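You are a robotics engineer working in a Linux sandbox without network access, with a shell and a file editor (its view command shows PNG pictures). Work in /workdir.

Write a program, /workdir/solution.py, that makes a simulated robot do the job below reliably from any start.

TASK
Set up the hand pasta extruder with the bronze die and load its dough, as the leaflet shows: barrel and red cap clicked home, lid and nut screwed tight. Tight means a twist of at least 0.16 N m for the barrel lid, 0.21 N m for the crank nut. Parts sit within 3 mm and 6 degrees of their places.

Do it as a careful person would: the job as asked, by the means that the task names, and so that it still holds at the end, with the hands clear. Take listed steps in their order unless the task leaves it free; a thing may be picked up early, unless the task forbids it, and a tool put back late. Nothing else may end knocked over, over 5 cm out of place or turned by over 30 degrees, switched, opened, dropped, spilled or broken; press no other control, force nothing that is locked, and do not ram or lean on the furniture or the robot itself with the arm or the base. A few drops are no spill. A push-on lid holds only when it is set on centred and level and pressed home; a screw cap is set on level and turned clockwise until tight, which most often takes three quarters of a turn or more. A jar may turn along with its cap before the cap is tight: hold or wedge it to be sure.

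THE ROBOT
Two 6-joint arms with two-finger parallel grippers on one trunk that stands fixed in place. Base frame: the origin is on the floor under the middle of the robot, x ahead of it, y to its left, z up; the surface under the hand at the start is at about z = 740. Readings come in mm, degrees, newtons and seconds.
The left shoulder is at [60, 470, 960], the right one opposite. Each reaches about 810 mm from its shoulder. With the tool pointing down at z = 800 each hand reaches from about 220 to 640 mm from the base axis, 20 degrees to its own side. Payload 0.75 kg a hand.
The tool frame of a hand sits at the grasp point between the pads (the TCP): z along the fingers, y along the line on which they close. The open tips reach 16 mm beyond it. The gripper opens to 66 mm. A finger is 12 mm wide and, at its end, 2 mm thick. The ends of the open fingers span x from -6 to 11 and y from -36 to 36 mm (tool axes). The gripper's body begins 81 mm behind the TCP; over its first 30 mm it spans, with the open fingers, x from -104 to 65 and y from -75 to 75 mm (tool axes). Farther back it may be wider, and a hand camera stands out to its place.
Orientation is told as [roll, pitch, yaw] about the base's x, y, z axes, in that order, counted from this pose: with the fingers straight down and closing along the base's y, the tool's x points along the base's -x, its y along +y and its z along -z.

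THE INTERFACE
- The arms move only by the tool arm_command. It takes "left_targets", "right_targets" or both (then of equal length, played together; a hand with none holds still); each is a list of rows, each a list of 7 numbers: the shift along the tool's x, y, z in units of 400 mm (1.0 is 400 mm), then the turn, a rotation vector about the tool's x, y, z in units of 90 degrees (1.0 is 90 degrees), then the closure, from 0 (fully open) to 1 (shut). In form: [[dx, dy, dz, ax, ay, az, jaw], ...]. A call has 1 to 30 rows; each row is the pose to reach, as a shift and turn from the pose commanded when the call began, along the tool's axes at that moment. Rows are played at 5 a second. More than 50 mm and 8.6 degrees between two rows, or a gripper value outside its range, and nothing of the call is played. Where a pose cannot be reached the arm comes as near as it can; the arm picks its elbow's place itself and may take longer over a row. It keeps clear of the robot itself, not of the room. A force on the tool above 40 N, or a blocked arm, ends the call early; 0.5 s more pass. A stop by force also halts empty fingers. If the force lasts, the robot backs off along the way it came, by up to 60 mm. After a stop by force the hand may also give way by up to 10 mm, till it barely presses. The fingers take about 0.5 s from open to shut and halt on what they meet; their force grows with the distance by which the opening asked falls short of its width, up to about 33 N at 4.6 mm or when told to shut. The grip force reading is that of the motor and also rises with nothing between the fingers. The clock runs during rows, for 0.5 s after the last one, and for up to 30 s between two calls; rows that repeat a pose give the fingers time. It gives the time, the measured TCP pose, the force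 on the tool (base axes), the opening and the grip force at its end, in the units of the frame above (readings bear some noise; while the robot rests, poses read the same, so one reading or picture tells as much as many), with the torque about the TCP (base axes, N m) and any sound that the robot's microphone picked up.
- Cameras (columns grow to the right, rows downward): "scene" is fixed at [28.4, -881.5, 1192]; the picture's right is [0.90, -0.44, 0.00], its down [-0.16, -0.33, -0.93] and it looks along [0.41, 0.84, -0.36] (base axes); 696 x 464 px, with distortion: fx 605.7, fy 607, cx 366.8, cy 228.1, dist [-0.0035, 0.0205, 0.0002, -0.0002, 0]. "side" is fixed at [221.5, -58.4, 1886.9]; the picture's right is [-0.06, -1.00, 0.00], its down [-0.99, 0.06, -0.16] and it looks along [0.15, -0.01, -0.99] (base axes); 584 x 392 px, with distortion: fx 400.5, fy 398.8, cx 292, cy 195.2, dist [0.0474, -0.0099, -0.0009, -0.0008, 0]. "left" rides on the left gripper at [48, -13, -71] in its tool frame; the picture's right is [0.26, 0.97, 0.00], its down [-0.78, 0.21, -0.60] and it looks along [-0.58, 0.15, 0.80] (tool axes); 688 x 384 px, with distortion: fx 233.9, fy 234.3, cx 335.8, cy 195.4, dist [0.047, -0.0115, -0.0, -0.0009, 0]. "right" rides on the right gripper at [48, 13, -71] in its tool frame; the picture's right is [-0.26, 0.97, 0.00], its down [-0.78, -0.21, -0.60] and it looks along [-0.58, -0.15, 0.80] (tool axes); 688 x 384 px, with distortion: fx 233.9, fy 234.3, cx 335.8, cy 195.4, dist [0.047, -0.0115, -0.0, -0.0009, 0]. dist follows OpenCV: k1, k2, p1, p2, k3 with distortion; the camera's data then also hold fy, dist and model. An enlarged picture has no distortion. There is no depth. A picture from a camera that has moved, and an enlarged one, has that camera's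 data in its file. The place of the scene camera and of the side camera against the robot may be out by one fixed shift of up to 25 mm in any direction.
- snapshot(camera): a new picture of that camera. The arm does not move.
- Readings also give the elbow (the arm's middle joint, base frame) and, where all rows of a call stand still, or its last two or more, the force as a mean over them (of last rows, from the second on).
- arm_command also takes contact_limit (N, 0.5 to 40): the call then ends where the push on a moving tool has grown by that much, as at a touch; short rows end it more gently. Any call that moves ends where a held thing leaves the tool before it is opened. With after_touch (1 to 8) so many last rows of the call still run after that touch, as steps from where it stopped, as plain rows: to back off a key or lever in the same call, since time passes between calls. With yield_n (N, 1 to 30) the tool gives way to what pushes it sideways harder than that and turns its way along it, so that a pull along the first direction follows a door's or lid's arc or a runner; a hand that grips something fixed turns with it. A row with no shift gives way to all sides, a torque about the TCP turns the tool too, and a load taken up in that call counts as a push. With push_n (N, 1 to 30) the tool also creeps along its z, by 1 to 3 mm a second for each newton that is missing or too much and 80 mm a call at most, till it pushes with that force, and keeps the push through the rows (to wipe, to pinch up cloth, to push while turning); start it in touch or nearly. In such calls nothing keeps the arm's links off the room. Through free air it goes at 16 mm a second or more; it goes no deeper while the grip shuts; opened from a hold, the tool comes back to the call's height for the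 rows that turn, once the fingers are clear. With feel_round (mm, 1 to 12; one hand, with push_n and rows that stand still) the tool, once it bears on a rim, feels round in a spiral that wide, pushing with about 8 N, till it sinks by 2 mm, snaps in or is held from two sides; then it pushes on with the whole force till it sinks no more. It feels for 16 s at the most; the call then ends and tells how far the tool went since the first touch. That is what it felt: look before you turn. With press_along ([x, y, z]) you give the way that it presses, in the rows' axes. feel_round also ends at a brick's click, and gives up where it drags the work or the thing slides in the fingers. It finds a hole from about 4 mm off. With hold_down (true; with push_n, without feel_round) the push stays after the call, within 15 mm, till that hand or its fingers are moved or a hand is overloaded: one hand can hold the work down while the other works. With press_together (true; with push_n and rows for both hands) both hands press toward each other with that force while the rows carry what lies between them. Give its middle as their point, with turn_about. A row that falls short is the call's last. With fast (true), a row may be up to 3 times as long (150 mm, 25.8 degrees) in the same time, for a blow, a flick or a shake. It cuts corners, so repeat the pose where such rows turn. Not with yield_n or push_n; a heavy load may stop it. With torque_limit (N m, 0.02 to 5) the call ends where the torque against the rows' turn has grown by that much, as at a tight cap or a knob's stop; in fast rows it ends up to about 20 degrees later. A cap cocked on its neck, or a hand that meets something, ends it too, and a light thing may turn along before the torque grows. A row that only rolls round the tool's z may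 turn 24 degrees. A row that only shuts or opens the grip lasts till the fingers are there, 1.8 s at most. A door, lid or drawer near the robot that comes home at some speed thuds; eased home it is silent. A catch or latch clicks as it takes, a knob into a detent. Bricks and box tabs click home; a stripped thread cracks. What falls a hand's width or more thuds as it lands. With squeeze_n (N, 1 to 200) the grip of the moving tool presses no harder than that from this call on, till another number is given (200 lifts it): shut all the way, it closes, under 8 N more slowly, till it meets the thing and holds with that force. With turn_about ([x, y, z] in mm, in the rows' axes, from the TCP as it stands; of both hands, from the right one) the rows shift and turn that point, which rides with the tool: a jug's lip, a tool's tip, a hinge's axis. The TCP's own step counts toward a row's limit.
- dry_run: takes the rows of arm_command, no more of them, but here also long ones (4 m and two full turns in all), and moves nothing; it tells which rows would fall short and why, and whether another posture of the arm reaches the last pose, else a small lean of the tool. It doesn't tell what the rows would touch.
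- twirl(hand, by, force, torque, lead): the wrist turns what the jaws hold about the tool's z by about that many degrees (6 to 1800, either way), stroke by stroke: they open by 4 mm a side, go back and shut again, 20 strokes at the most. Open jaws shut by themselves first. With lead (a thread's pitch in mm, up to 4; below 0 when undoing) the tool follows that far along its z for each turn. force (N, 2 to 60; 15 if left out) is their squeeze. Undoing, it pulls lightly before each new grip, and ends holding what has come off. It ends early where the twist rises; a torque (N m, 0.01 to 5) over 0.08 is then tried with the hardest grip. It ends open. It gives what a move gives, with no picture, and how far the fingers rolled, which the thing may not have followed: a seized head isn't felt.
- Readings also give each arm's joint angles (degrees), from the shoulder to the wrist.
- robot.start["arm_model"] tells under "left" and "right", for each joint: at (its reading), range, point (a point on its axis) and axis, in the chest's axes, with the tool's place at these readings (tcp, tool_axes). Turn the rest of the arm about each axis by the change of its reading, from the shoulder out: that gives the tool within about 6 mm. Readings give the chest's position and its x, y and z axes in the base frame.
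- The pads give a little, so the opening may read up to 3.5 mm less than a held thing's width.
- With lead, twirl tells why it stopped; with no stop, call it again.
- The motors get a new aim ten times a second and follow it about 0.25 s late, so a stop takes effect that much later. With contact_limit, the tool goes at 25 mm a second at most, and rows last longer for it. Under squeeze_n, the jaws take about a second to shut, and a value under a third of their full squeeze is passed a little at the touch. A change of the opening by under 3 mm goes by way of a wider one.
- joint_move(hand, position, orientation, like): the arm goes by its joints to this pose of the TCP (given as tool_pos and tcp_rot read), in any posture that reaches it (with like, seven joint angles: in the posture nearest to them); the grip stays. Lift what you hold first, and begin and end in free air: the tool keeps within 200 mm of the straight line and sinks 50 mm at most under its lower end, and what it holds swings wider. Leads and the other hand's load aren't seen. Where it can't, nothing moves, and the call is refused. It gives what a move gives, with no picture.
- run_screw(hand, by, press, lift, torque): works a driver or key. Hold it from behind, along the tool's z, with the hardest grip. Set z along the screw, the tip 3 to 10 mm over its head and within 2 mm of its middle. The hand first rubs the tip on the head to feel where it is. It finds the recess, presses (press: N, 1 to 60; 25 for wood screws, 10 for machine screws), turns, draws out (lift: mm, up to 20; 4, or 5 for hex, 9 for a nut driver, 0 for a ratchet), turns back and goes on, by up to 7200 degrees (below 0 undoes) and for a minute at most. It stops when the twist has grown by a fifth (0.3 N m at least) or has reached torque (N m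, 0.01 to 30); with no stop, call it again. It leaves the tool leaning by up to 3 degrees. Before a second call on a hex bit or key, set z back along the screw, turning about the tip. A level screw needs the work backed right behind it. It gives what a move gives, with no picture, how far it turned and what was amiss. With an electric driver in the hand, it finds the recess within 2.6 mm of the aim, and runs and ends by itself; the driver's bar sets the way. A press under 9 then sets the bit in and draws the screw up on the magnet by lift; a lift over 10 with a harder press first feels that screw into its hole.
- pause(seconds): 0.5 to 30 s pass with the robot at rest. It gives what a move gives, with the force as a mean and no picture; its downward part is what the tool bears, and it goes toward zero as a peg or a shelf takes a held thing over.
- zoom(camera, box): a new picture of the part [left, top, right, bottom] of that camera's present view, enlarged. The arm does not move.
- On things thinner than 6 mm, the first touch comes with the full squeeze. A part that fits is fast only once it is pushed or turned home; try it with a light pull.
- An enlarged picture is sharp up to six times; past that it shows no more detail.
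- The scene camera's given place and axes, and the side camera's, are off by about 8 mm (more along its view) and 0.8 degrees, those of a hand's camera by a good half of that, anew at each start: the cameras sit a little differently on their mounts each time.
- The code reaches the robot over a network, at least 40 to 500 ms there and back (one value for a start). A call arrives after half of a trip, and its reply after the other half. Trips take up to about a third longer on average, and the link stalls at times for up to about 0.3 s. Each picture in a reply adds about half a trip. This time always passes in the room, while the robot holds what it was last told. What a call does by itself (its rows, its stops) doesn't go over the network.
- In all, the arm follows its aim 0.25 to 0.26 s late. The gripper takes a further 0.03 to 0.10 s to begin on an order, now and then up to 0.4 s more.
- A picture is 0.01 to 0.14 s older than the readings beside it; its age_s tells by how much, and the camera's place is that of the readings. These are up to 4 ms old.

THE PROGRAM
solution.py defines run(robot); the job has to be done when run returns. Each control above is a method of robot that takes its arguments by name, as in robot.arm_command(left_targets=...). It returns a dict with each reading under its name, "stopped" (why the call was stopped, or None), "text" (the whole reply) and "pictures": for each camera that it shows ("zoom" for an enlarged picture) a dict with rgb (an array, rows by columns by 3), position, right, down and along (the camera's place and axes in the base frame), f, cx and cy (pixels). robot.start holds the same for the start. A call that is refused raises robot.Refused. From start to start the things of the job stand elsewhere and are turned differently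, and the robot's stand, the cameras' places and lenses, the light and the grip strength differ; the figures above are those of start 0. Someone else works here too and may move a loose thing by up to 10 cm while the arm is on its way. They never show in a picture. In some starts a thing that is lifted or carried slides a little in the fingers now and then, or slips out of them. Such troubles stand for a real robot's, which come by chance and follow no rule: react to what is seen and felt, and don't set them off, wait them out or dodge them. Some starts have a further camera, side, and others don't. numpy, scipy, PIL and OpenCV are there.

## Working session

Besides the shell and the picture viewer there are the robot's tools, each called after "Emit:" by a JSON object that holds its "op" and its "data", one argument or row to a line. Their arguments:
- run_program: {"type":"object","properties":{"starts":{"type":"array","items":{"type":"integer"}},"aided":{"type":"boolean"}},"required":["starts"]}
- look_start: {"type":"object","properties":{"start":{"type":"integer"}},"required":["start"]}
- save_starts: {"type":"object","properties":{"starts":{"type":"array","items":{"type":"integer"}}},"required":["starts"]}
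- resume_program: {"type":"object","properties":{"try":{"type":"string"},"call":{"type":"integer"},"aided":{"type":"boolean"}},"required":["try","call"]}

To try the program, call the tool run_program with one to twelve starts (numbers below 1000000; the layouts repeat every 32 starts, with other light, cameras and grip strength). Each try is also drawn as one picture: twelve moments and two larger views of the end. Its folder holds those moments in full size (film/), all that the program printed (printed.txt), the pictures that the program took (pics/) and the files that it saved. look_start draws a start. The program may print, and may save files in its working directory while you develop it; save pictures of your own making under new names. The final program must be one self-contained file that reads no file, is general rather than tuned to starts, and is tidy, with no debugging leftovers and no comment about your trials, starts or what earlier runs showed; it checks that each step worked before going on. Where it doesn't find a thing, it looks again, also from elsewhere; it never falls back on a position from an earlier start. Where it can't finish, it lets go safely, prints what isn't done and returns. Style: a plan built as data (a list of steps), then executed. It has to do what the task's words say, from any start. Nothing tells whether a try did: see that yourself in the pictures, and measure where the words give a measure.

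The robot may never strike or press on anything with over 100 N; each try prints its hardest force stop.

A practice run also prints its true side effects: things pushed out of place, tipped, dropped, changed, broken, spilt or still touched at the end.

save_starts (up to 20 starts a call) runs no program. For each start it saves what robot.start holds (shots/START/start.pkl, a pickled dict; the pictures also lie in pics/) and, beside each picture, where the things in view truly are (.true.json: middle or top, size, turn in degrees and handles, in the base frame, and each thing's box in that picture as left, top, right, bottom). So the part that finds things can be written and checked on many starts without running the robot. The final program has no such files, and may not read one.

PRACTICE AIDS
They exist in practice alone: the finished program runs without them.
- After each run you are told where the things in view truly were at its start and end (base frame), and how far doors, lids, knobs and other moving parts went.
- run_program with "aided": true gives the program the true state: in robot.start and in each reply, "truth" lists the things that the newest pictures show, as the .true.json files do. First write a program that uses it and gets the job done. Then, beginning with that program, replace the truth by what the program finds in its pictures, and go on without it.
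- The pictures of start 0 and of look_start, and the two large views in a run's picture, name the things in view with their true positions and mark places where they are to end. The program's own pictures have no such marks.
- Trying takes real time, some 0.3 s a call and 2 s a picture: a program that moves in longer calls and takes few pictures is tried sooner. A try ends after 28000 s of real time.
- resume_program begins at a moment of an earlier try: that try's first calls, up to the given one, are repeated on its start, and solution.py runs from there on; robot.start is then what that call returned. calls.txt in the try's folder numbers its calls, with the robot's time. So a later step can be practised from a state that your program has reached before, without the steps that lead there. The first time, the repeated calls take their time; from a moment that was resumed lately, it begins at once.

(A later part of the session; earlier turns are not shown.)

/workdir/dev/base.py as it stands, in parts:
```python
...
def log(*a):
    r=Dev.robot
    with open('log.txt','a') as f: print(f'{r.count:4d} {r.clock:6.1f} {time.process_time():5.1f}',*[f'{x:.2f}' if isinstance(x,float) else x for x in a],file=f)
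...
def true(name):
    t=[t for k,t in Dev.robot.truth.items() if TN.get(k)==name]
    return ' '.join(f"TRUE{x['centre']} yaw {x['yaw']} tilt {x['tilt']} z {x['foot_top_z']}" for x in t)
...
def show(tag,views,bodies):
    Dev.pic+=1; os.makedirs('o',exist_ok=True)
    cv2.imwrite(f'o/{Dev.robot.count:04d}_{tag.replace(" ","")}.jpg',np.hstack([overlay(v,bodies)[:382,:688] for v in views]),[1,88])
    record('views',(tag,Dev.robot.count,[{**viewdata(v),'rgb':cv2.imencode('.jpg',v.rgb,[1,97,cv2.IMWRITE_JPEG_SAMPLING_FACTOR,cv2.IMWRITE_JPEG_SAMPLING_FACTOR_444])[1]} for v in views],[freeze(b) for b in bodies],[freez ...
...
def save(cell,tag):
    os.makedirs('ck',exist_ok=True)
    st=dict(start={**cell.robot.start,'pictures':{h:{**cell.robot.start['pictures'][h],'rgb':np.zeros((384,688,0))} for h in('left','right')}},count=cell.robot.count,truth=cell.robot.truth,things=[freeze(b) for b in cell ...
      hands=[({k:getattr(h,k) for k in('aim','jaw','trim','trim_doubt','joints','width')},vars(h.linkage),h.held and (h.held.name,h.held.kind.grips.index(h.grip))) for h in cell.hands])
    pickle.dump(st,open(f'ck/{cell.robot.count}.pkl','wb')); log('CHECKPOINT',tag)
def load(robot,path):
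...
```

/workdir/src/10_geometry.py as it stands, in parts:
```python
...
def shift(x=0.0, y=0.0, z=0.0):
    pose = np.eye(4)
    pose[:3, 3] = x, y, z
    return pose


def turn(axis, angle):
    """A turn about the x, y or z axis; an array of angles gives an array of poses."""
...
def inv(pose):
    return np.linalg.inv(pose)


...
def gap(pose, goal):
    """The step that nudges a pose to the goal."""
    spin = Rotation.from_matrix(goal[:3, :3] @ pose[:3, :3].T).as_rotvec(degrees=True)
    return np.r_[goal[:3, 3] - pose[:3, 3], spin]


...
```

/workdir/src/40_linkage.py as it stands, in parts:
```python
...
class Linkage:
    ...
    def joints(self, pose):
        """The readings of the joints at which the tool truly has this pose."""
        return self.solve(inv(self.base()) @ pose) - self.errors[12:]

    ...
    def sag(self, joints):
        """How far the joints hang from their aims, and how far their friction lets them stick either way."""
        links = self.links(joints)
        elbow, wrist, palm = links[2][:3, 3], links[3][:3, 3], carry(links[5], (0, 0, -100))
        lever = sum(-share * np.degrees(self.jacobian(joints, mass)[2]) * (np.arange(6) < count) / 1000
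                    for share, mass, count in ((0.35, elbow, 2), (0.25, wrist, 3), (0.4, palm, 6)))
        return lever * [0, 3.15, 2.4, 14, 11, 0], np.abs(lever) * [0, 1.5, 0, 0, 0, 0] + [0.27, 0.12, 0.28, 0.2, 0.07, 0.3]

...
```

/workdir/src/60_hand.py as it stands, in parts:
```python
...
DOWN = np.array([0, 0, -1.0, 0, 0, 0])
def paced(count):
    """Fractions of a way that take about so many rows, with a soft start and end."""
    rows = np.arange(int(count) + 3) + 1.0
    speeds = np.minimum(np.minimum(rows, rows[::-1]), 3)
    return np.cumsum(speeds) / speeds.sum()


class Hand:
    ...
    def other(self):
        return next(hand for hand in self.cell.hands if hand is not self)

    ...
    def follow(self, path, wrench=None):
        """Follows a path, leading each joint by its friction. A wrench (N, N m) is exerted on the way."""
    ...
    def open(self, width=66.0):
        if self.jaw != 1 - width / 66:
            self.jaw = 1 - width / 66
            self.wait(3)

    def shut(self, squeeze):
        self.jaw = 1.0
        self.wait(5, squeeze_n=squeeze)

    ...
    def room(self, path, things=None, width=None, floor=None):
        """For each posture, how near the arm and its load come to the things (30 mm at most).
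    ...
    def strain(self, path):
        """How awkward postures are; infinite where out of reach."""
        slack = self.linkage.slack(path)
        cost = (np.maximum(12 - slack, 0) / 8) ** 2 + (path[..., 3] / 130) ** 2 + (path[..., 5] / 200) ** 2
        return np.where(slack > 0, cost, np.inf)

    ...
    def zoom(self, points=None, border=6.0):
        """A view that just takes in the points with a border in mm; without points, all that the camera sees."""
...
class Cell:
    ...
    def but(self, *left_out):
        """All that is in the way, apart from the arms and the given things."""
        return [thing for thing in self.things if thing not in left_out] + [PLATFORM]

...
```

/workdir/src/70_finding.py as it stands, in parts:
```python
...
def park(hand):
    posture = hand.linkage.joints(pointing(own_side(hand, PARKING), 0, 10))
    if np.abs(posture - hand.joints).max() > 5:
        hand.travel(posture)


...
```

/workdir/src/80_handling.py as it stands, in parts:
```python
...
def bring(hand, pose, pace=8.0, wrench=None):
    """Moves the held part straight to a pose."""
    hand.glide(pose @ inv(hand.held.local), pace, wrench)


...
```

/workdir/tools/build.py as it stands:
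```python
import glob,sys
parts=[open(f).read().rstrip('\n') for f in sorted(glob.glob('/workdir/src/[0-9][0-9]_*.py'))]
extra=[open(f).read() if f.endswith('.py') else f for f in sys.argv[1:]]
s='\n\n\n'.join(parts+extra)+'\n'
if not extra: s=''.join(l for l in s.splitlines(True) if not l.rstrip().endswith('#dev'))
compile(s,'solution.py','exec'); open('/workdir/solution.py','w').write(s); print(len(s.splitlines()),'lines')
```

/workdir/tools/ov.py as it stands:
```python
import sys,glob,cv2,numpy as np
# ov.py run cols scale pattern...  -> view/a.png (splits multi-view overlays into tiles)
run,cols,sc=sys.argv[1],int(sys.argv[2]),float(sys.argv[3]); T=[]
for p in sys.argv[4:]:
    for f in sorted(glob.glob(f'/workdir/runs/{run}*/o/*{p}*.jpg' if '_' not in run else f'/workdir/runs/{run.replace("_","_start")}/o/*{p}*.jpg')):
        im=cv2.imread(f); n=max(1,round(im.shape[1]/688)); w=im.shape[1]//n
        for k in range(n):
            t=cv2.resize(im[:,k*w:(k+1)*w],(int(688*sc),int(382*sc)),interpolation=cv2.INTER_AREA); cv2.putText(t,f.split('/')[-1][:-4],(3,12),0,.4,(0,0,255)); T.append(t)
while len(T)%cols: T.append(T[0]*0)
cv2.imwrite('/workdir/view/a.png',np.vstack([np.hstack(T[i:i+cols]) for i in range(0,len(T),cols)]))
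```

View /workdir/view/leafrect.png

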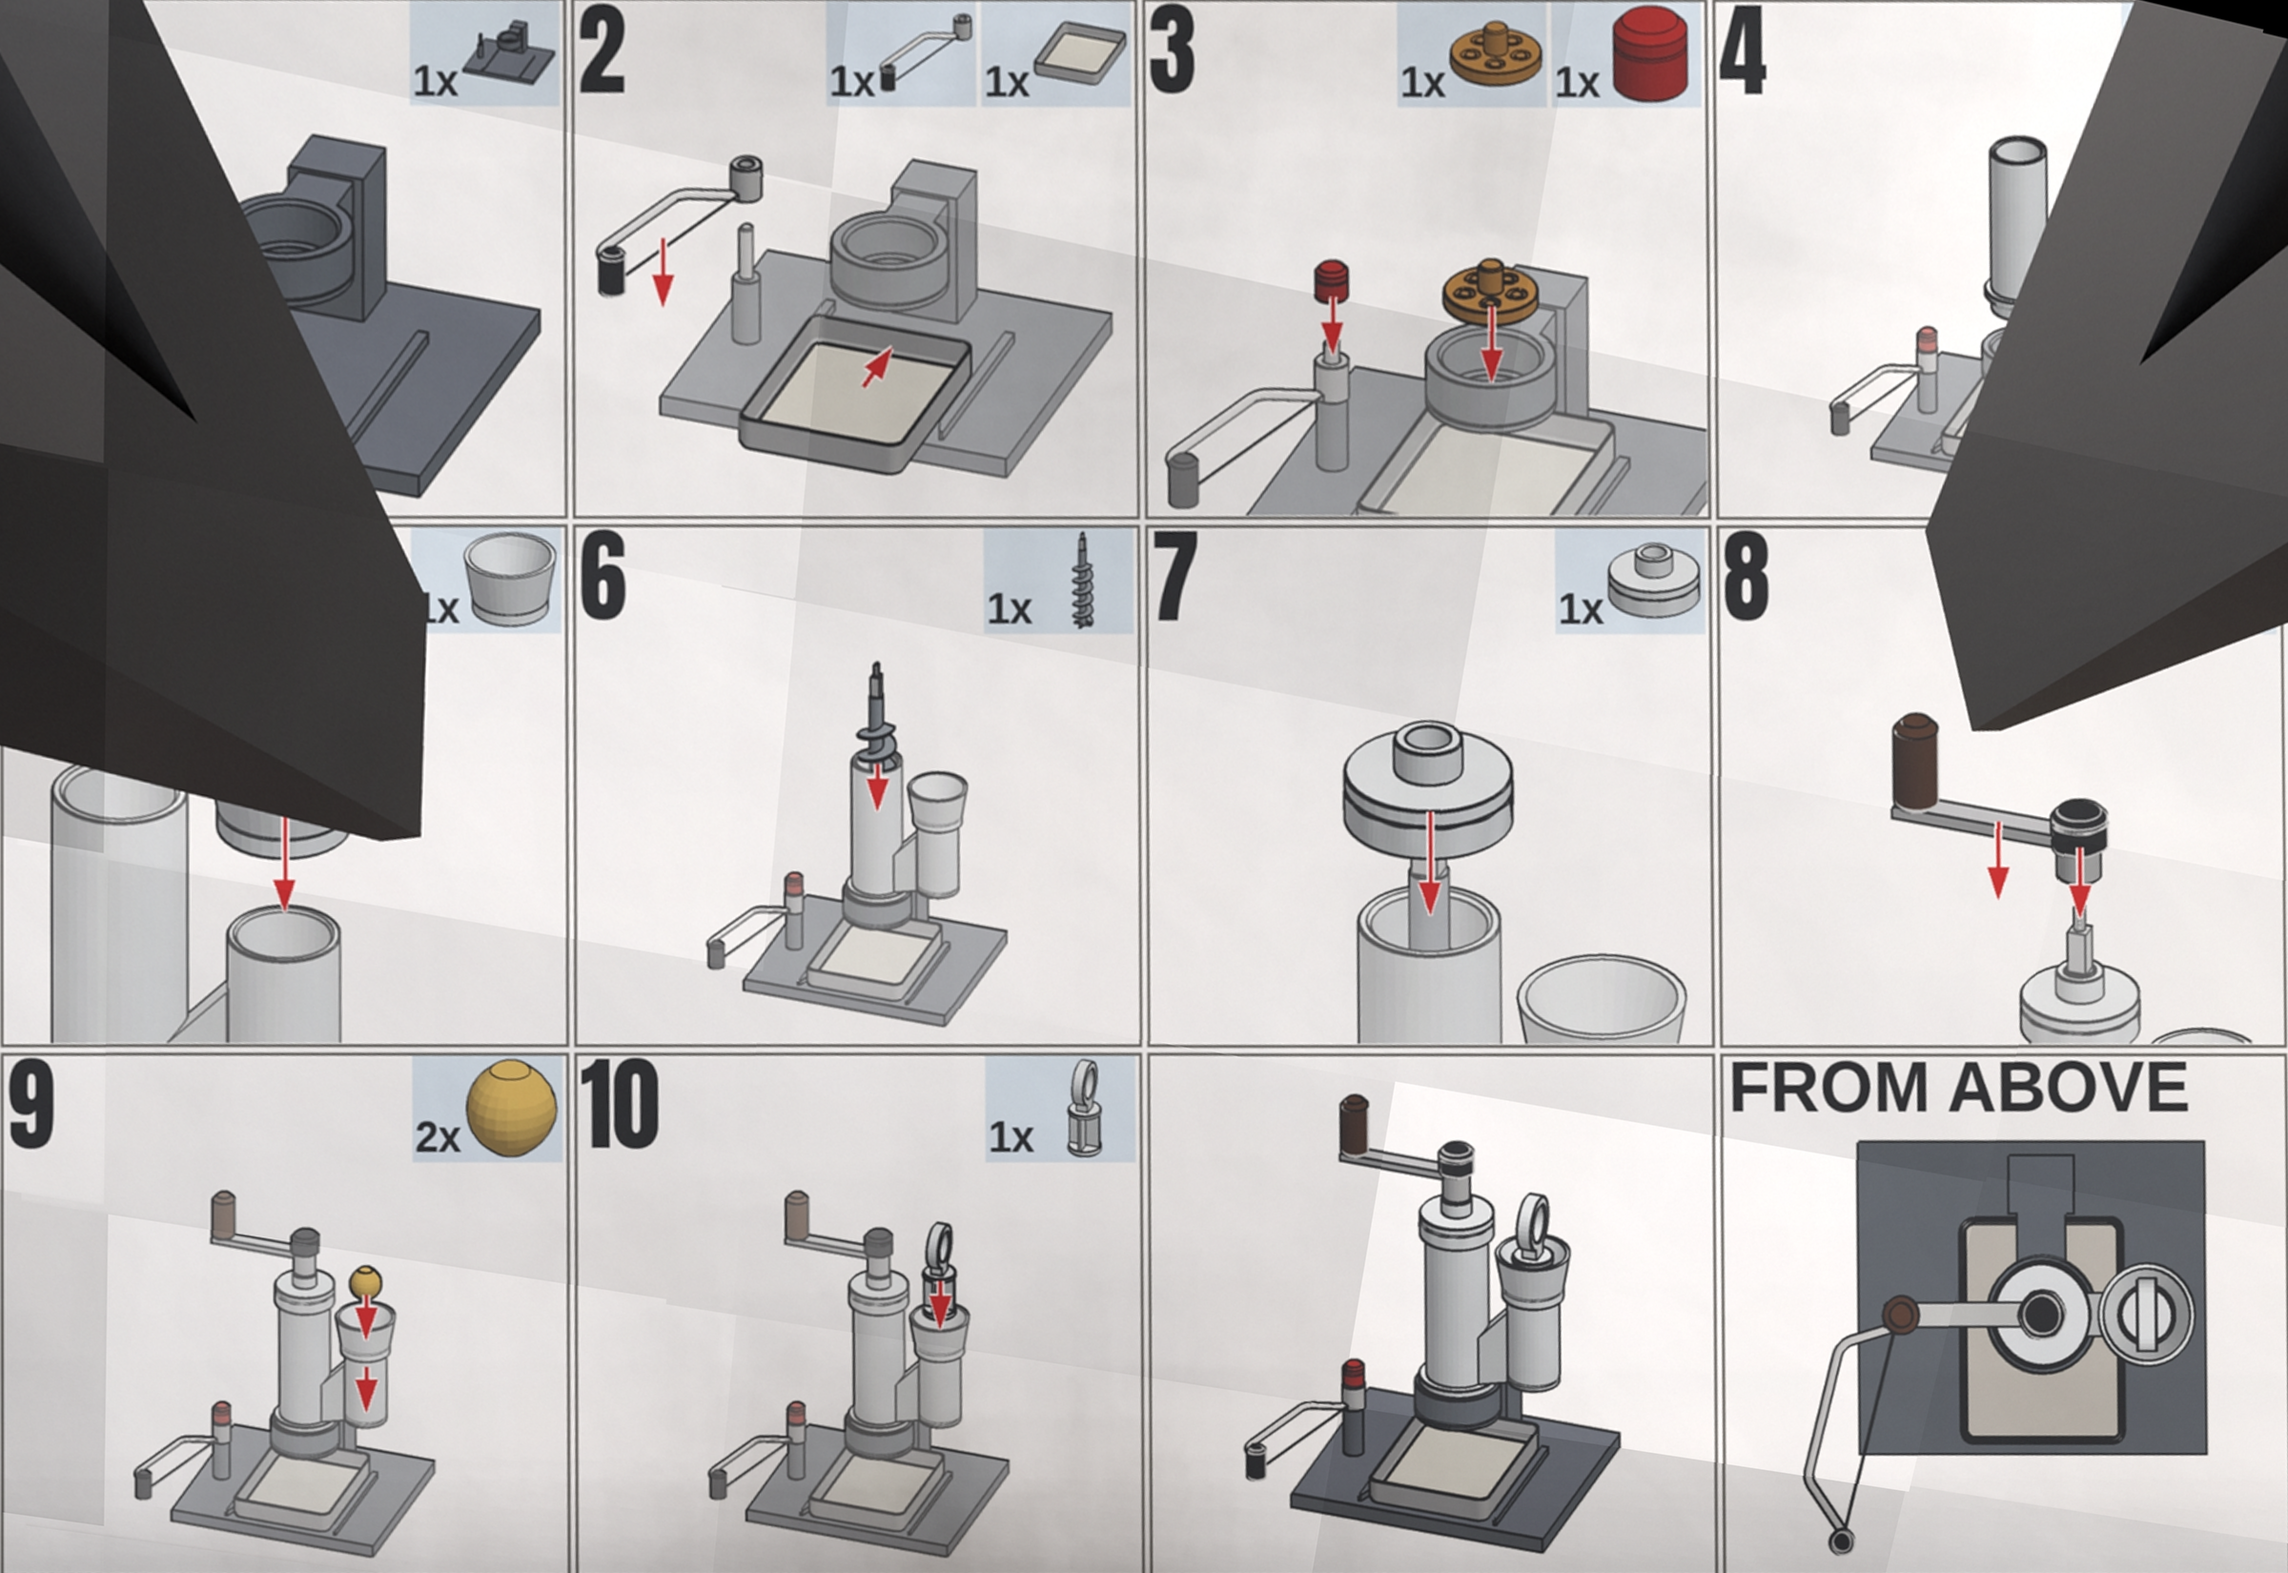

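```bash
cd /workdir && cat > dev/e5.py <<'E'
def state(hand,tag,goal):
    p=hand.held
    log(tag,gap(goal,p.pose) if p else '', 'dq',np.round(hand.joints-hand.aim-hand.linkage.sag(hand.joints)[0],2).tolist(),'T',hand.reply['torque'],'F',hand.reply['contact_force'],'w',hand.width)
def experiment(robot):
    cell=load(robot,'/workdir/runs/016_start0/ck/218.pkl'); hand=cell.hands[0]; goal,joint=cell.goal; part=hand.held
    goal=goal@turn('z',gap(goal,part.pose)[5])
    for z in (60,45,30,18,10,5,0):
        bring(hand,shift(z=z)@goal,3); state(hand,f'z{z}',goal)
    bring(hand,goal,3,4*DOWN); state(hand,'press',goal)
    v=hand.other.zoom(part.points,15); show('lid',[v],[part,cell['barrel']]); log(true('lid'))
    tool=inv(part.local)
    A=np.arange(-180,180,5.); P=hand.linkage.joints(goal@turn('z',A)@tool); ok=np.isfinite(hand.strain(P))&(hand.room(P,cell.but(part),40)>3)
    log(A[ok]); log(np.round(P[ok][::3]))
    park(hand.other); save(cell,'lid on')
    lo,hi=max(A[ok].min()+5,-60),min(A[ok].max()-5,60); a=0
    for stroke in range(7):
        while a>lo:
            b=max(a-30,lo)
            hand.follow(hand.linkage.joints(goal@turn('z',a+(b-a)*paced((a-b)/4))@tool),3*DOWN); a=b
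            state(hand,f'turn {a}',goal@turn('z',a))
        v=hand.zoom(part.points,15); show('lid',[v],[part,cell['barrel']]); log(true('lid'),true('barrel'),true('auger'))
        hand.open(34)
        hand.follow(hand.linkage.joints(goal@turn('z',a+(hi-a)*paced((hi-a)/6))@tool)); a=hi
        hand.shut(200); state(hand,'regrip',goal@turn('z',a))
E
python3 tools/build.py dev/base.py dev/e5.py
```

```text
1547 lines
```

Emit:
{"op": "resume_program", "data": {
  "try": "016_start0",
  "call": 218,
  "aided": true
}}

```text
start 0: the program ran to its end; ended at 667 s after 64 calls; force stops 0; side effects: hp lid is still touched; picture: runs/017_start0/film.png
truly, at the start (base frame, mm): small floured pan middle [315.0, 118.0, 750.0], turned -175.0 degrees; swing wire arm middle [401.0, 437.0, 751.0], turned 90.0 degrees; bronze rigatoni die middle [390.0, -184.0, 751.0], turned -165.0 degrees; hopper funnel middle [523.0, 204.0, 758.0], turned -82.0 degrees; feed auger middle [610.0, -134.0, 834.0], turned 101.0 degrees; extruder crank middle [293.0, -325.0, 751.0], turned -83.0 degrees; firm dough ball middle [590.0, 276.0, 754.0], turned -146.0 degrees; firm dough ball middle [431.0, 226.0, 754.0], turned -3.0 degrees; loop pusher middle [449.0, 318.0, 786.0], turned 86.0 degrees; post cap middle [273.0, -41.0, 748.0], turned -165.0 degrees; extruder barrel middle [562.0, -469.0, 815.0], turned 85.0 degrees; barrel lid middle [629.0, 41.0, 755.0], turned 176.0 degrees; crank nut middle [389.0, -353.0, 749.0], turned -50.0 degrees; steel spaghetti die middle [306.0, -115.0, 751.0], turned -90.0 degrees; extruder stand middle [481.0, 6.0, 785.0], turned -90.0 degrees; dough board middle [521.0, 315.0, 744.0], turned -90.0 degrees
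truly, at the end (base frame, mm): small floured pan middle [315.0, 118.0, 750.0], turned -175.0 degrees; swing wire arm middle [410.0, 118.0, 801.0], turned 165.0 degrees; bronze rigatoni die middle [471.0, 0.0, 820.0], turned -163.0 degrees; hopper funnel middle [470.0, -64.0, 932.0], turned -168.0 degrees; feed auger middle [470.0, 0.0, 925.0], turned 133.0 degrees; extruder crank middle [293.0, -325.0, 751.0], turned -83.0 degrees; firm dough ball middle [590.0, 276.0, 754.0], turned -146.0 degrees; firm dough ball middle [431.0, 226.0, 754.0], turned -3.0 degrees; loop pusher middle [449.0, 318.0, 786.0], turned 86.0 degrees; post cap middle [471.0, 88.0, 821.0], turned -142.0 degrees; extruder barrel middle [471.0, -27.0, 892.0], turned -91.0 degrees; barrel lid middle [471.0, -1.0, 973.0], turned 125.0 degrees; crank nut middle [389.0, -353.0, 749.0], turned -50.0 degrees; extruder stand middle [481.0, 6.0, 785.0], turned -90.0 degrees; steel spaghetti die middle [306.0, -115.0, 751.0], turned -90.0 degrees; leaflet middle [776.0, -16.0, 873.0], turned -91.0 degrees
```

```bash
cd /workdir && cat runs/017_start0/log.txt | cut -c1-230; cat runs/017_start0/printed.txt | tail -5
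```

```text
 219  487.4   1.4 TEXT arm_command left joints allow a turn about the tool's z of: [170.0, -180.0]
 219  487.4   1.4 z60 [ 0.4  1.2 58.9  0.1  0.  -0.1] dq [0.14, -0.09, 0.31, -0.15, 0.03, 0.26] T [-0.06, -0.04, 0.04] F [0.1, 1.1, -0.5] w 22.70
 220  490.0   1.5 z45 [ 0.1  0.1 44.6 -0.1 -0.1  0.1] dq [-0.01, -0.14, 0.39, 0.17, -0.28, -0.22] T [0.06, 0.06, 0.0] F [1.6, -3.0, 0.0] w 22.70
 221  492.6   1.5 z30 [-0.1  0.7 30.   0.2 -0.1 -0.2] dq [0.02, -0.15, 0.2, 0.08, 0.14, 0.21] T [-0.05, -0.01, 0.01] F [-1.6, 2.7, -1.8] w 22.70
 222  495.2   1.5 z18 [ 0.7  1.  18.4  0.  -0.2  0.2] dq [0.02, -0.19, 0.3, 0.5, -0.09, -0.44] T [0.01, 0.02, 0.01] F [1.7, -0.3, 0.6] w 22.70
 223  497.4   1.5 z10 [-0.3  0.9 10.1 -0.  -0.   0.1] dq [0.03, -0.24, 0.38, 0.06, -0.03, -0.1] T [-0.08, 0.2, -0.07] F [0.6, -1.1, 0.0] w 22.90
 224  499.4   1.5 z5 [ 0.8 -0.4  9.9 -0.6 -0.4  0.1] dq [0.05, -0.48, 0.2, 0.01, -0.34, -0.19] T [0.06, 0.19, -0.03] F [1.3, 0.0, 2.4] w 22.90
 225  501.8   1.5 z0 [ 1.7 -1.2  9.8 -0.9 -0.9  0.1] dq [-0.01, -0.74, -0.08, 0.41, -0.31, -0.41] T [-0.24, -0.05, -0.05] F [-1.4, 2.1, 0.3] w 22.90
 226  504.6   1.5 press [ 1.7 -1.3  9.7 -0.9 -0.8 -0.1] dq [0.1, -0.7, -0.15, -0.24, -0.23, 0.36] T [0.03, 0.03, -0.05] F [-0.6, 1.0, 1.2] w 22.90
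 227  504.6   1.6 TRUE[471.0, -2.0, 979.0] yaw 178.0 tilt 1 z [964.0, 995.0]
 227  504.6   1.6 [-65. -60. -55. -50. -45. -40. -35. -30. -25. -20. -15. -10.  -5.   0.   5.  10.  15.  20.  25.  30.  35.  40.  45.  50.  55.  60.  65.]
 227  504.6   1.6 [[-32.  52.  32. -54.  86.  82.]
 [-33.  39.  55. -52.  67.  78.]
 [-36.  31.  69. -49.  51.  67.]
 [-40.  26.  76. -39.  38.  48.]
 [-44.  24.  80. -17.  30.  16.]
 [-49.  25.  79.  10.  33. -22.]
 [-53.  28.  73.  27.  43. -48.]
 [-57.  34.  64.  33.  58. -63.]
 [-59.  43.  47.  35.  75. -71.]]
 228  509.2   1.6 TEXT arm_command right joints allow a turn about the tool's z of: [180.0, -160.0]
 228  509.2   1.6 CHECKPOINT lid on
 229  512.8   1.6 turn -30 [ 1.3 -2.   9.9 -1.1 -0.6  0.1] dq [0.06, -0.67, -0.18, -0.67, -0.14, 0.27] T [0.09, 0.13, -0.1] F [1.2, -0.8, 6.2] w 22.90
 230  516.4   1.7 turn -60 [-0.3 -1.2  9.5 -0.9 -0.2 -0. ] dq [0.11, -0.52, -0.46, -0.67, 0.42, -0.2] T [-0.15, 0.03, 0.02] F [-4.7, 3.4, 1.9] w 22.90
 231  516.4   1.7 TRUE[471.0, -2.0, 979.0] yaw 119.0 tilt 1 z [963.0, 994.0] TRUE[471.0, -28.0, 892.0] yaw -91.0 tilt 1 z [816.0, 968.0] TRUE[471.0, -1.0, 925.0] yaw 133.0 tilt 0 z [831.0, 1020.0]
 234  525.5   1.7 regrip [ 1.   0.5  7.5 -0.5 -0.6  0.3] dq [0.0, -0.44, -0.38, 0.38, 0.44, -0.15] T [-0.05, -0.05, 0.01] F [-3.6, 8.8, 0.7] w 22.50
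 235  529.1   1.8 turn 30.0 [ 1.   0.7  7.1 -0.6 -0.4  0.2] dq [0.09, -0.69, 0.08, 0.14, 0.11, -0.16] T [-0.13, -0.07, 0.07] F [-1.8, 3.2, 0.5] w 22.50
 236  532.7   1.8 turn 0.0 [-0.2  0.   7.2 -0.5 -0.6  0. ] dq [-0.07, -0.8, 0.26, 0.38, -0.07, -0.34] T [0.15, 0.15, 0.0] F [-2.4, 1.7, 2.0] w 22.50
 237  536.3   1.8 turn -30.0 [ 0.8 -1.   7.2 -0.6 -0.3 -0. ] dq [0.12, -0.4, -0.37, -0.35, 0.37, 0.02] T [0.03, 0.19, -0.02] F [-0.2, 0.3, 3.3] w 22.50
 238  539.9   1.8 turn -60.0 [-0.  -0.9  7.1 -0.7 -0.   0. ] dq [0.1, -0.31, -0.51, -0.49, 0.42, -0.33] T [-0.2, 0.09, 0.04] F [-9.4, 4.5, -0.9] w 22.50
 239  539.9   1.9 TRUE[471.0, -3.0, 978.0] yaw -1.0 tilt 1 z [962.0, 994.0] TRUE[471.0, -28.0, 892.0] yaw -91.0 tilt 1 z [816.0, 968.0] TRUE[471.0, -1.0, 925.0] yaw 133.0 tilt 1 z [831.0, 1020.0]
 242  548.9   1.9 regrip [ 0.9  0.7  6.6 -0.4 -0.5 -0. ] dq [0.06, -0.79, 0.39, 0.25, -0.08, -0.09] T [0.25, 0.11, 0.16] F [1.5, -4.4, 4.6] w 22.70
 243  552.5   1.9 turn 30.0 [ 0.6  0.8  6.2 -0.4 -0.4  0. ] dq [0.08, -0.67, 0.14, 0.06, 0.12, 0.06] T [-0.14, -0.18, 0.05] F [-2.4, 3.7, -0.9] w 22.70
 244  556.1   2.0 turn 0.0 [ 0.5  0.2  6.  -0.3 -0.6 -0.1] dq [0.02, -0.61, 0.13, 0.17, -0.0, 0.03] T [0.02, 0.08, -0.03] F [-1.7, 2.8, 0.9] w 22.70
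 245  559.7   2.0 turn -30.0 [ 1.  -0.8  5.9 -0.5 -0.3  0.1] dq [0.04, -0.37, -0.27, -0.06, 0.16, -0.23] T [0.0, 0.15, -0.02] F [3.2, -1.8, 4.1] w 22.70
 246  563.3   2.0 turn -60.0 [ 0.1 -0.5  5.8 -0.8  0.1 -0. ] dq [0.2, -0.34, -0.09, -0.76, 0.25, 0.08] T [-0.13, 0.08, 0.0] F [-3.4, 2.7, 3.1] w 22.70
 247  563.3   2.0 TRUE[471.0, -2.0, 977.0] yaw -120.0 tilt 1 z [961.0, 992.0] TRUE[471.0, -28.0, 892.0] yaw -91.0 tilt 1 z [816.0, 968.0] TRUE[471.0, -1.0, 925.0] yaw 133.0 tilt 0 z [831.0, 1020.0]
 250  572.5   2.1 regrip [ 0.4  0.1  5.3 -0.5 -0.4  0.1] dq [0.0, -0.55, 0.14, 0.18, 0.05, -0.2] T [-0.04, -0.14, -0.02] F [-4.6, 7.7, -0.7] w 22.90
 251  576.0   2.1 turn 30.0 [ 0.5  0.4  5.1 -0.3 -0.3  0. ] dq [0.07, -0.52, 0.07, -0.01, 0.12, 0.07] T [0.01, 0.12, 0.15] F [-0.3, 0.7, 0.8] w 22.90
 252  579.6   2.1 turn 0.0 [-0.   0.2  5.2 -0.3 -0.5  0. ] dq [-0.05, -0.61, 0.24, 0.4, -0.03, -0.29] T [-0.09, 0.03, -0.05] F [-2.5, 2.5, 0.7] w 22.90
 253  583.2   2.1 turn -30.0 [ 1.2 -0.6  5.1 -0.4 -0.2  0.2] dq [0.08, -0.27, -0.33, -0.03, 0.24, -0.33] T [-0.14, 0.06, -0.04] F [-1.9, 2.0, 3.4] w 22.90
 254  586.8   2.2 turn -60.0 [ 0.2 -0.5  4.9 -0.8  0.2  0. ] dq [0.21, -0.25, -0.11, -0.77, 0.26, 0.03] T [-0.02, 0.03, -0.05] F [3.4, -0.4, 3.9] w 22.90
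 255  586.8   2.2 TRUE[471.0, -3.0, 976.0] yaw 122.0 tilt 1 z [960.0, 992.0] TRUE[471.0, -28.0, 892.0] yaw -91.0 tilt 1 z [816.0, 968.0] TRUE[471.0, -1.0, 925.0] yaw 133.0 tilt 1 z [831.0, 1020.0]
 258  595.8   2.2 regrip [ 2.1 -0.   4.8 -0.2 -0.5  0.1] dq [0.06, 0.04, -0.77, 0.39, 0.38, 0.16] T [0.05, -0.06, -0.05] F [-0.5, 0.2, 1.5] w 22.50
 259  599.4   2.2 turn 30.0 [ 0.7 -0.3  4.6 -0.3 -0.4  0.1] dq [-0.02, -0.36, -0.06, 0.25, 0.15, -0.18] T [0.03, 0.09, 0.13] F [1.4, -0.9, 1.8] w 22.50
 260  603.0   2.3 turn 0.0 [-0.7 -0.5  4.5 -0.2 -0.4 -0.3] dq [-0.08, -0.5, 0.13, 0.01, 0.1, 0.22] T [-0.05, 0.0, -0.01] F [-2.8, 2.7, -1.3] w 22.50
 261  606.5   2.3 turn -30.0 [-0.  -2.5  4.1 -0.5 -0.2 -0. ] dq [-0.11, -0.13, -0.34, -0.24, 0.11, -0.1] T [0.07, 0.18, -0.12] F [2.5, -1.7, 3.9] w 22.50
 262  610.1   2.3 turn -60.0 [-1.4 -2.   3.8 -0.5  0.2 -0. ] dq [-0.06, -0.2, -0.08, -0.56, 0.16, -0.21] T [0.03, 0.22, -0.11] F [7.1, -3.7, 4.0] w 22.50
 263  610.1   2.3 TRUE[470.0, -2.0, 975.0] yaw 2.0 tilt 1 z [959.0, 990.0] TRUE[470.0, -28.0, 892.0] yaw -91.0 tilt 1 z [816.0, 968.0] TRUE[470.0, -1.0, 925.0] yaw 133.0 tilt 0 z [831.0, 1020.0]
 266  619.3   2.4 regrip [-0.6 -0.7  4.7 -0.1 -0.2 -0.1] dq [-0.12, -0.2, -0.46, 0.12, 0.44, 0.25] T [0.2, 0.05, 0.04] F [2.0, -5.9, 4.5] w 22.70
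 267  622.9   2.4 turn 30.0 [-0.3  0.4  4.3 -0.1 -0.1  0.3] dq [-0.05, -0.32, -0.25, -0.1, 0.67, -0.02] T [-0.15, -0.02, -0.01] F [-3.8, 4.5, 0.6] w 22.70
 268  626.5   2.4 turn 0.0 [-0.4  0.4  4.3 -0.1 -0.3 -0.1] dq [-0.0, -0.53, 0.19, -0.0, 0.17, 0.14] T [-0.09, 0.0, 0.02] F [-3.1, 3.8, 0.2] w 22.70
 269  630.1   2.4 turn -30.0 [ 1.1 -0.9  4.6 -0.4 -0.3  0. ] dq [0.07, -0.24, -0.26, -0.22, 0.15, 0.04] T [0.08, 0.05, 0.01] F [0.4, 0.9, 1.4] w 22.70
 270  633.7   2.4 turn -60.0 [ 0.9 -0.3  4.2 -0.5  0.1  0.1] dq [0.17, -0.0, -0.58, -0.43, 0.42, -0.28] T [-0.14, -0.01, 0.0] F [-6.1, 2.2, 0.3] w 22.70
 271  633.7   2.5 TRUE[472.0, -3.0, 974.0] yaw -118.0 tilt 1 z [958.0, 990.0] TRUE[471.0, -29.0, 892.0] yaw -91.0 tilt 1 z [816.0, 968.0] TRUE[471.0, -2.0, 925.0] yaw 133.0 tilt 1 z [831.0, 1020.0]
 274  643.0   2.5 regrip [ 2.8 -1.   2.6 -0.1 -0.5 -0.3] dq [0.11, 0.11, -0.5, 0.34, -0.16, 0.32] T [0.07, 0.0, 0.0] F [4.8, -7.8, 2.8] w 22.70
 275  646.5   2.5 turn 30.0 [ 0.3 -0.   2.3 -0.2 -0.3 -0.2] dq [0.05, -0.37, 0.34, 0.15, -0.25, -0.06] T [0.09, -0.08, -0.03] F [0.8, 0.4, -0.2] w 22.70
 276  650.1   2.5 turn 0.0 [-0.6  0.1  2.3 -0.  -0.2 -0.4] dq [0.02, -0.34, 0.19, -0.3, 0.1, 0.61] T [0.24, 0.1, 0.08] F [1.3, -0.5, 0.0] w 22.70
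 277  653.8   2.5 turn -30.0 [ 0.4 -0.6  2.1 -0.3 -0.1 -0.2] dq [0.07, -0.09, -0.12, -0.31, 0.23, 0.24] T [-0.06, -0.08, 0.03] F [-0.5, 0.7, 0.4] w 22.70
 278  657.4   2.5 turn -60.0 [-0.1 -0.4  2.  -0.2  0.2 -0.1] dq [0.08, 0.2, -0.65, -0.28, 0.61, -0.31] T [0.03, 0.12, -0.03] F [1.9, -1.6, 0.7] w 22.70
 279  657.4   2.6 TRUE[472.0, -2.0, 973.0] yaw 123.0 tilt 1 z [957.0, 988.0] TRUE[471.0, -28.0, 892.0] yaw -91.0 tilt 1 z [816.0, 968.0] TRUE[471.0, -1.0, 925.0] yaw 133.0 tilt 0 z [831.0, 1020.0]
 282  666.5   2.6 regrip [ 1.3 -0.2  5.8 -0.4 -0.4  0.1] dq [0.06, -0.1, -0.8, 0.14, 0.44, 0.21] T [0.1, 0.07, 0.12] F [1.5, -2.6, 3.2] w 22.50
 282  666.5   2.6 END
```

```bash
cd /workdir && cat > dev/e5.py <<'E'
def state(hand,tag,goal):
    p=hand.held
    log(tag,gap(goal,p.pose) if p else '', 'dq',np.round(hand.joints-hand.aim-hand.linkage.sag(hand.joints)[0],2).tolist(),'T',hand.reply['torque'],'F',hand.reply['contact_force'],'w',hand.width)
def experiment(robot):
    cell=load(robot,'/workdir/runs/017_start0/ck/228.pkl'); hand=cell.hands[0]; goal,joint=cell.goal; part=hand.held; hand.aim=None
    goal=goal@turn('z',gap(goal,part.pose)[5]-60); tool=inv(part.local)
    lo,hi=-60,60; a=60
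    for stroke in range(5):
        while a>lo:
            b=max(a-10,lo)
            hand.follow(hand.linkage.joints(goal@turn('z',a+(b-a)*paced((a-b)/4))@tool)); a=b
            state(hand,f'turn {a}',goal@turn('z',a))
            if gap(goal@turn('z',a),part.pose)[5]>1:
                v=hand.zoom(part.points,15); log(true('lid'),true('barrel'),true('stand')); save(cell,'resist'); cell.n=getattr(cell,'n',0)+1
                if cell.n>3: return
        v=hand.zoom(part.points,15); show('lid',[v],[part,cell['barrel']]); log(true('lid'),true('barrel'),true('auger'))
        hand.open(34)
        hand.follow(hand.linkage.joints(goal@turn('z',a+(hi-a)*paced((hi-a)/6))@tool)); a=hi
        hand.shut(200); state(hand,'regrip',goal@turn('z',a)); save(cell,'regrip')
E
python3 tools/build.py dev/base.py dev/e5.py
```

```text
1542 lines
```

Emit:
{"op": "resume_program", "data": {
  "try": "017_start0",
  "call": 282,
  "aided": true
}}

```text
start 0: the program ran to its end; ended at 782 s after 53 calls; force stops 0; side effects: none; picture: runs/018_start0/film.png
truly, at the start (base frame, mm): small floured pan middle [315.0, 118.0, 750.0], turned -175.0 degrees; swing wire arm middle [401.0, 437.0, 751.0], turned 90.0 degrees; bronze rigatoni die middle [390.0, -184.0, 751.0], turned -165.0 degrees; hopper funnel middle [523.0, 204.0, 758.0], turned -82.0 degrees; feed auger middle [610.0, -134.0, 834.0], turned 101.0 degrees; extruder crank middle [293.0, -325.0, 751.0], turned -83.0 degrees; firm dough ball middle [590.0, 276.0, 754.0], turned -146.0 degrees; firm dough ball middle [431.0, 226.0, 754.0], turned -3.0 degrees; loop pusher middle [449.0, 318.0, 786.0], turned 86.0 degrees; post cap middle [273.0, -41.0, 748.0], turned -165.0 degrees;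 extruder barrel middle [562.0, -469.0, 815.0], turned 85.0 degrees; barrel lid middle [629.0, 41.0, 755.0], turned 176.0 degrees; crank nut middle [389.0, -353.0, 749.0], turned -50.0 degrees; steel spaghetti die middle [306.0, -115.0, 751.0], turned -90.0 degrees; extruder stand middle [481.0, 6.0, 785.0], turned -90.0 degrees; dough board middle [521.0, 315.0, 744.0], turned -90.0 degrees
truly, at the end (base frame, mm): small floured pan middle [315.0, 118.0, 750.0], turned -175.0 degrees; swing wire arm middle [410.0, 118.0, 801.0], turned 165.0 degrees; hopper funnel middle [477.0, -69.0, 931.0], turned -167.0 degrees; feed auger middle [478.0, -5.0, 925.0], turned 133.0 degrees; extruder crank middle [293.0, -325.0, 751.0], turned -83.0 degrees; firm dough ball middle [590.0, 276.0, 754.0], turned -146.0 degrees; firm dough ball middle [431.0, 226.0, 754.0], turned -3.0 degrees; loop pusher middle [449.0, 318.0, 786.0], turned 86.0 degrees; post cap middle [471.0, 88.0, 821.0], turned -142.0 degrees; extruder barrel middle [475.0, -30.0, 893.0], turned -91.0 degrees; barrel lid middle [480.0, -7.0, 972.0], turned 179.0 degrees; crank nut middle [389.0, -353.0, 749.0], turned -50.0 degrees; extruder stand middle [481.0, 6.0, 785.0], turned -90.0 degrees; steel spaghetti die middle [306.0, -115.0, 751.0], turned -90.0 degrees; leaflet middle [776.0, -16.0, 873.0], turned -91.0 degrees; drying block middle [531.0, -275.0, 750.0], turned -90.0 degrees
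<run_path>.Trouble: the left arm was stopped (stopped in row 6 (left hand): the held thing left the tool; the commanded pose is now the measured one)
```

```bash
cd /workdir && cat runs/018_start0/log.txt | cut -c1-230 | tail -42
```

```text
 252  718.7   1.7 turn -10 [ 0.8 -1.7  3.  -0.5 -0.3  0.3] dq [-0.11, -0.17, -0.01, 0.16, -0.37, -0.45] T [-0.08, -0.1, 0.04] F [1.5, -0.9, -0.6] w 22.70
 253  720.9   1.7 turn -20 [ 0.3 -1.5  3.4 -0.3 -0.2  0.1] dq [-0.09, -0.18, -0.16, 0.03, -0.01, -0.24] T [-0.04, -0.12, 0.06] F [-0.3, 0.0, 0.0] w 22.70
 254  723.0   1.7 turn -30 [-0.2 -1.3  3.2 -0.4 -0.3  0.2] dq [-0.14, -0.41, 0.31, -0.16, -0.43, -0.08] T [-0.12, -0.05, 0.01] F [-1.4, -1.1, 0.7] w 22.70
 255  725.2   1.7 turn -40 [-0.6 -1.2  3.  -0.3 -0.1 -0. ] dq [-0.07, -0.28, 0.05, -0.2, 0.05, -0.03] T [-0.06, -0.1, 0.1] F [-2.0, 0.7, -0.9] w 22.70
 256  727.5   1.7 turn -50 [-0.5 -1.3  3.  -0.4 -0.   0. ] dq [-0.03, -0.28, 0.11, -0.36, -0.01, -0.01] T [-0.01, -0.03, 0.08] F [0.6, -1.8, 1.2] w 22.70
 257  729.6   1.7 turn -60 [-1.  -0.8  3.  -0.3  0.  -0.1] dq [-0.03, -0.29, 0.09, -0.28, 0.17, -0.07] T [0.21, 0.15, -0.01] F [4.8, -2.1, 3.9] w 22.70
 258  729.6   1.8 TRUE[471.0, -2.0, 971.0] yaw -116.0 tilt 1 z [956.0, 986.0] TRUE[471.0, -28.0, 892.0] yaw -91.0 tilt 1 z [816.0, 968.0] TRUE[470.0, -1.0, 925.0] yaw 133.0 tilt 0 z [831.0, 1020.0]
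 261  738.8   1.8 regrip [ 0.4 -0.2  2.6 -0.3 -0.2  0.1] dq [0.02, -0.15, -0.2, 0.05, 0.2, -0.05] T [-0.13, -0.1, -0.07] F [-2.4, 6.0, 1.0] w 22.70
 261  738.8   1.8 CHECKPOINT regrip
 262  741.2   1.8 turn 50 [ 0.9  0.1  2.3 -0.1 -0.5 -0.1] dq [-0.02, -0.33, 0.39, 0.5, -0.2, -0.26] T [0.03, 0.03, 0.03] F [2.0, -2.3, 1.6] w 22.70
 263  743.4   1.8 turn 40 [ 1.2 -0.   2.1 -0.1 -0.5  0. ] dq [-0.01, -0.15, 0.08, 0.51, 0.01, -0.3] T [0.16, 0.14, 0.09] F [1.8, -4.1, 3.8] w 22.70
 264  745.6   1.8 turn 30 [ 1.5 -0.   1.9 -0.2 -0.4  0. ] dq [0.05, -0.15, 0.11, 0.48, -0.12, -0.34] T [0.13, 0.13, 0.04] F [1.9, -2.9, 2.6] w 22.70
 265  747.8   1.8 turn 20 [ 1.7 -0.1  2.  -0.2 -0.5 -0.1] dq [0.08, -0.16, 0.12, 0.47, -0.24, -0.24] T [0.1, 0.14, -0.02] F [1.3, -2.6, 2.7] w 22.70
 266  750.0   1.9 turn 10 [ 1.1  0.   2.1 -0.2 -0.2  0.2] dq [0.04, -0.16, -0.0, 0.29, 0.05, -0.4] T [0.11, 0.1, 0.17] F [3.1, -1.0, 2.2] w 22.70
 267  752.2   1.9 turn 0 [ 0.7  0.1  1.8 -0.5 -0.1  0. ] dq [0.17, -0.29, 0.34, -0.53, -0.38, 0.35] T [0.05, 0.04, 0.22] F [-0.7, 0.9, 0.4] w 22.50
 268  754.4   1.9 turn -10 [ 1.2 -0.1  2.1 -0.4 -0.1  0.5] dq [0.02, -0.22, 0.16, 0.23, -0.32, -0.7] T [-0.19, -0.04, 0.12] F [-1.6, 0.5, 0.5] w 22.50
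 269  756.6   1.9 turn -20 [ 1.4 -0.6  1.7 -0.5  0.   0.8] dq [-0.03, -0.15, 0.11, 0.15, -0.45, -0.89] T [-0.15, 0.15, 0.24] F [1.6, -1.4, 0.0] w 22.30
 270  758.8   1.9 turn -30 [-0.2 -0.4  1.8 -0.2 -0.1  0.3] dq [-0.1, -0.32, 0.29, 0.08, -0.26, -0.4] T [0.0, 0.03, 0.27] F [-0.3, -0.3, -0.5] w 22.50
 271  761.0   1.9 turn -40 [-0.  -1.3  1.8 -0.2  0.3  0.6] dq [-0.1, -0.12, -0.07, 0.02, -0.08, -0.92] T [-0.14, 0.1, 0.33] F [-2.6, 0.8, -0.1] w 22.70
 272  763.2   1.9 turn -50 [-0.4 -1.1  1.8 -0.4  0.1  0.1] dq [0.01, -0.19, 0.18, -0.43, -0.04, 0.04] T [0.2, 0.23, -0.36] F [6.6, -2.4, 4.8] w 22.70
 273  765.4   1.9 turn -60 [-1.1 -2.   1.8 -0.2  0.2  0.2] dq [-0.15, -0.11, -0.03, -0.24, -0.03, -0.5] T [-0.17, -0.01, 0.25] F [-2.6, -0.8, 0.2] w 22.50
 274  765.4   2.0 TRUE[471.0, -2.0, 970.0] yaw 178.0 tilt 1 z [955.0, 986.0] TRUE[471.0, -28.0, 892.0] yaw -91.0 tilt 1 z [816.0, 968.0] TRUE[471.0, -1.0, 925.0] yaw 133.0 tilt 0 z [831.0, 1020.0]
 277  774.6   2.0 regrip [ 0.4  0.5  5.7 -0.3 -0.2  0.1] dq [0.07, -0.43, -0.25, -0.02, 0.35, 0.19] T [0.03, 0.07, 0.2] F [-1.9, 2.8, 1.0] w 22.50
 277  774.6   2.0 CHECKPOINT regrip
 278  776.8   2.0 turn 50 [ 0.6  0.3  5.4 -0.4 -0.3  0.1] dq [0.05, -0.52, 0.03, 0.11, 0.13, -0.09] T [0.01, 0.02, 0.16] F [-1.7, 0.1, 1.4] w 22.50
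 279  779.0   2.0 turn 40 [ 0.5 -0.2  6.6 -0.4 -0.4  0.1] dq [-0.05, -0.48, -0.2, 0.22, 0.35, -0.11] T [0.14, 0.05, 0.03] F [0.8, -1.3, 4.0] w 22.10
 280  780.7   2.0 TEXT arm_command left joints allow a turn about the tool's z of: [230.0, -120.0] | stopped in row 6 (left hand): the held thing left the tool; the commanded pose is now the measured one
 281  781.5   2.1 Traceback (most recent call last):
  File "solution.py", line 1517, in run
    try: experiment(robot)
         ~~~~~~~~~~^^^^^^^
  File "solution.py", line 1533, in experiment
    hand.follow(hand.linkage.joints(goal@turn('z',a+(b-a)*paced((a-b)/4))@tool)); a=b
    ~~~~~~~~~~~^^^^^^^^^^^^^^^^^^^^^^^^^^^^^^^^^^^^^^^^^^^^^^^^^^^^^^^^^^^^^^^^^
  File "solution.py", line 974, in follow
    self.send(np.vstack([aims, rests[-1]]))
    ~~~~~~~~~^^^^^^^^^^^^^^^^^^^^^^^^^^^^^^
  File "solution.py", line 950, in send
    raise Trouble(f"the {self.side} arm was stopped ({reply['stopped']})")
<run_path>.Trouble: the left arm was stopped (stopped in row 6 (left hand): the held thing left the tool; the commanded pose is now the measured one)

 281  781.5   2.1 END
```

```bash
cd /workdir && rm -f view/a.png; ls runs/018_start0/film runs/018_start0/o; cat runs/018_start0/printed.txt | tail; tail -5 runs/018_start0/calls.txt | cut -c1-200; python3 tools/ov.py 018 2 1 lid; python3 - <<'E'
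import cv2,glob,numpy as np
a=cv2.imread('/workdir/view/a.png'); b=cv2.imread(sorted(glob.glob('/workdir/runs/017_start0/o/*'))[0]); a[382:,688:688+b.shape[1]]=cv2.resize(b,(b.shape[1],382))
cv2.imwrite('/workdir/view/a.png',a)
E
```

```text
runs/018_start0/film:
00_485s.png
01_513s.png
02_540s.png
03_540s.png
04_571s.png
05_603s.png
06_635s.png
07_670s.png
08_705s.png
09_705s.png
10_743s.png
11_782s.png

runs/018_start0/o:
0242_lid.jpg
0258_lid.jpg
0274_lid.jpg
<run_path>.Trouble: the left arm was stopped (stopped in row 6 (left hand): the held thing left the tool; the commanded pose is now the measured one)
331 774.6 s arm_command
332 776.8 s arm_command
333 779.0 s arm_command
334 780.7 s arm_command
335 781.5 s joint_move
```

View /workdir/view/a.png

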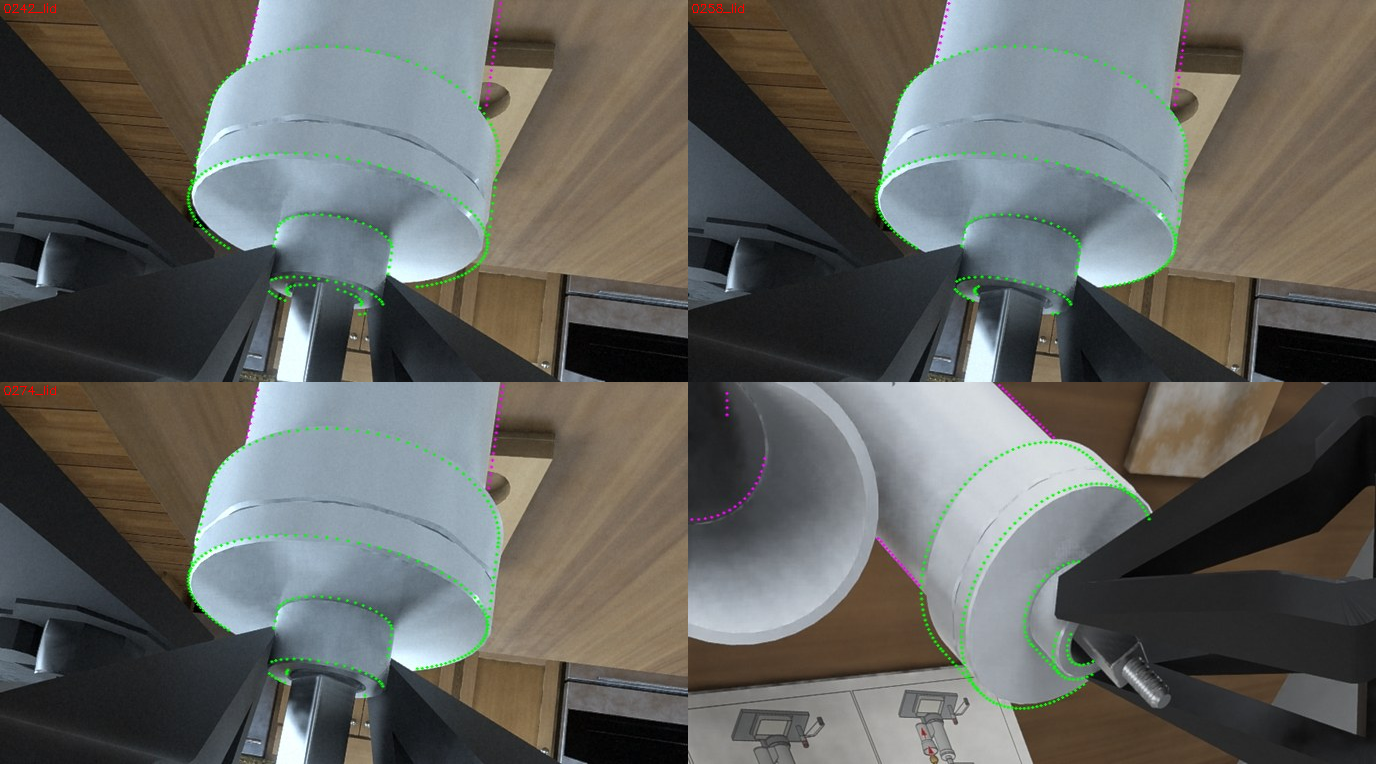

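```bash
cd /workdir && rm -f view/a.png; python3 - <<'E'
import cv2,glob,numpy as np
a=cv2.imread('/workdir/runs/018_start0/film/11_782s.png'); b=cv2.imread('/workdir/runs/018_start0/film/10_743s.png'); print(a.shape)
cv2.imwrite('/workdir/view/a.png',np.hstack([cv2.resize(x[100:330,260:490],None,fx=2.6,fy=2.6,interpolation=cv2.INTER_CUBIC) for x in(b,a)]))
E
```

```text
(400, 640, 3)
```

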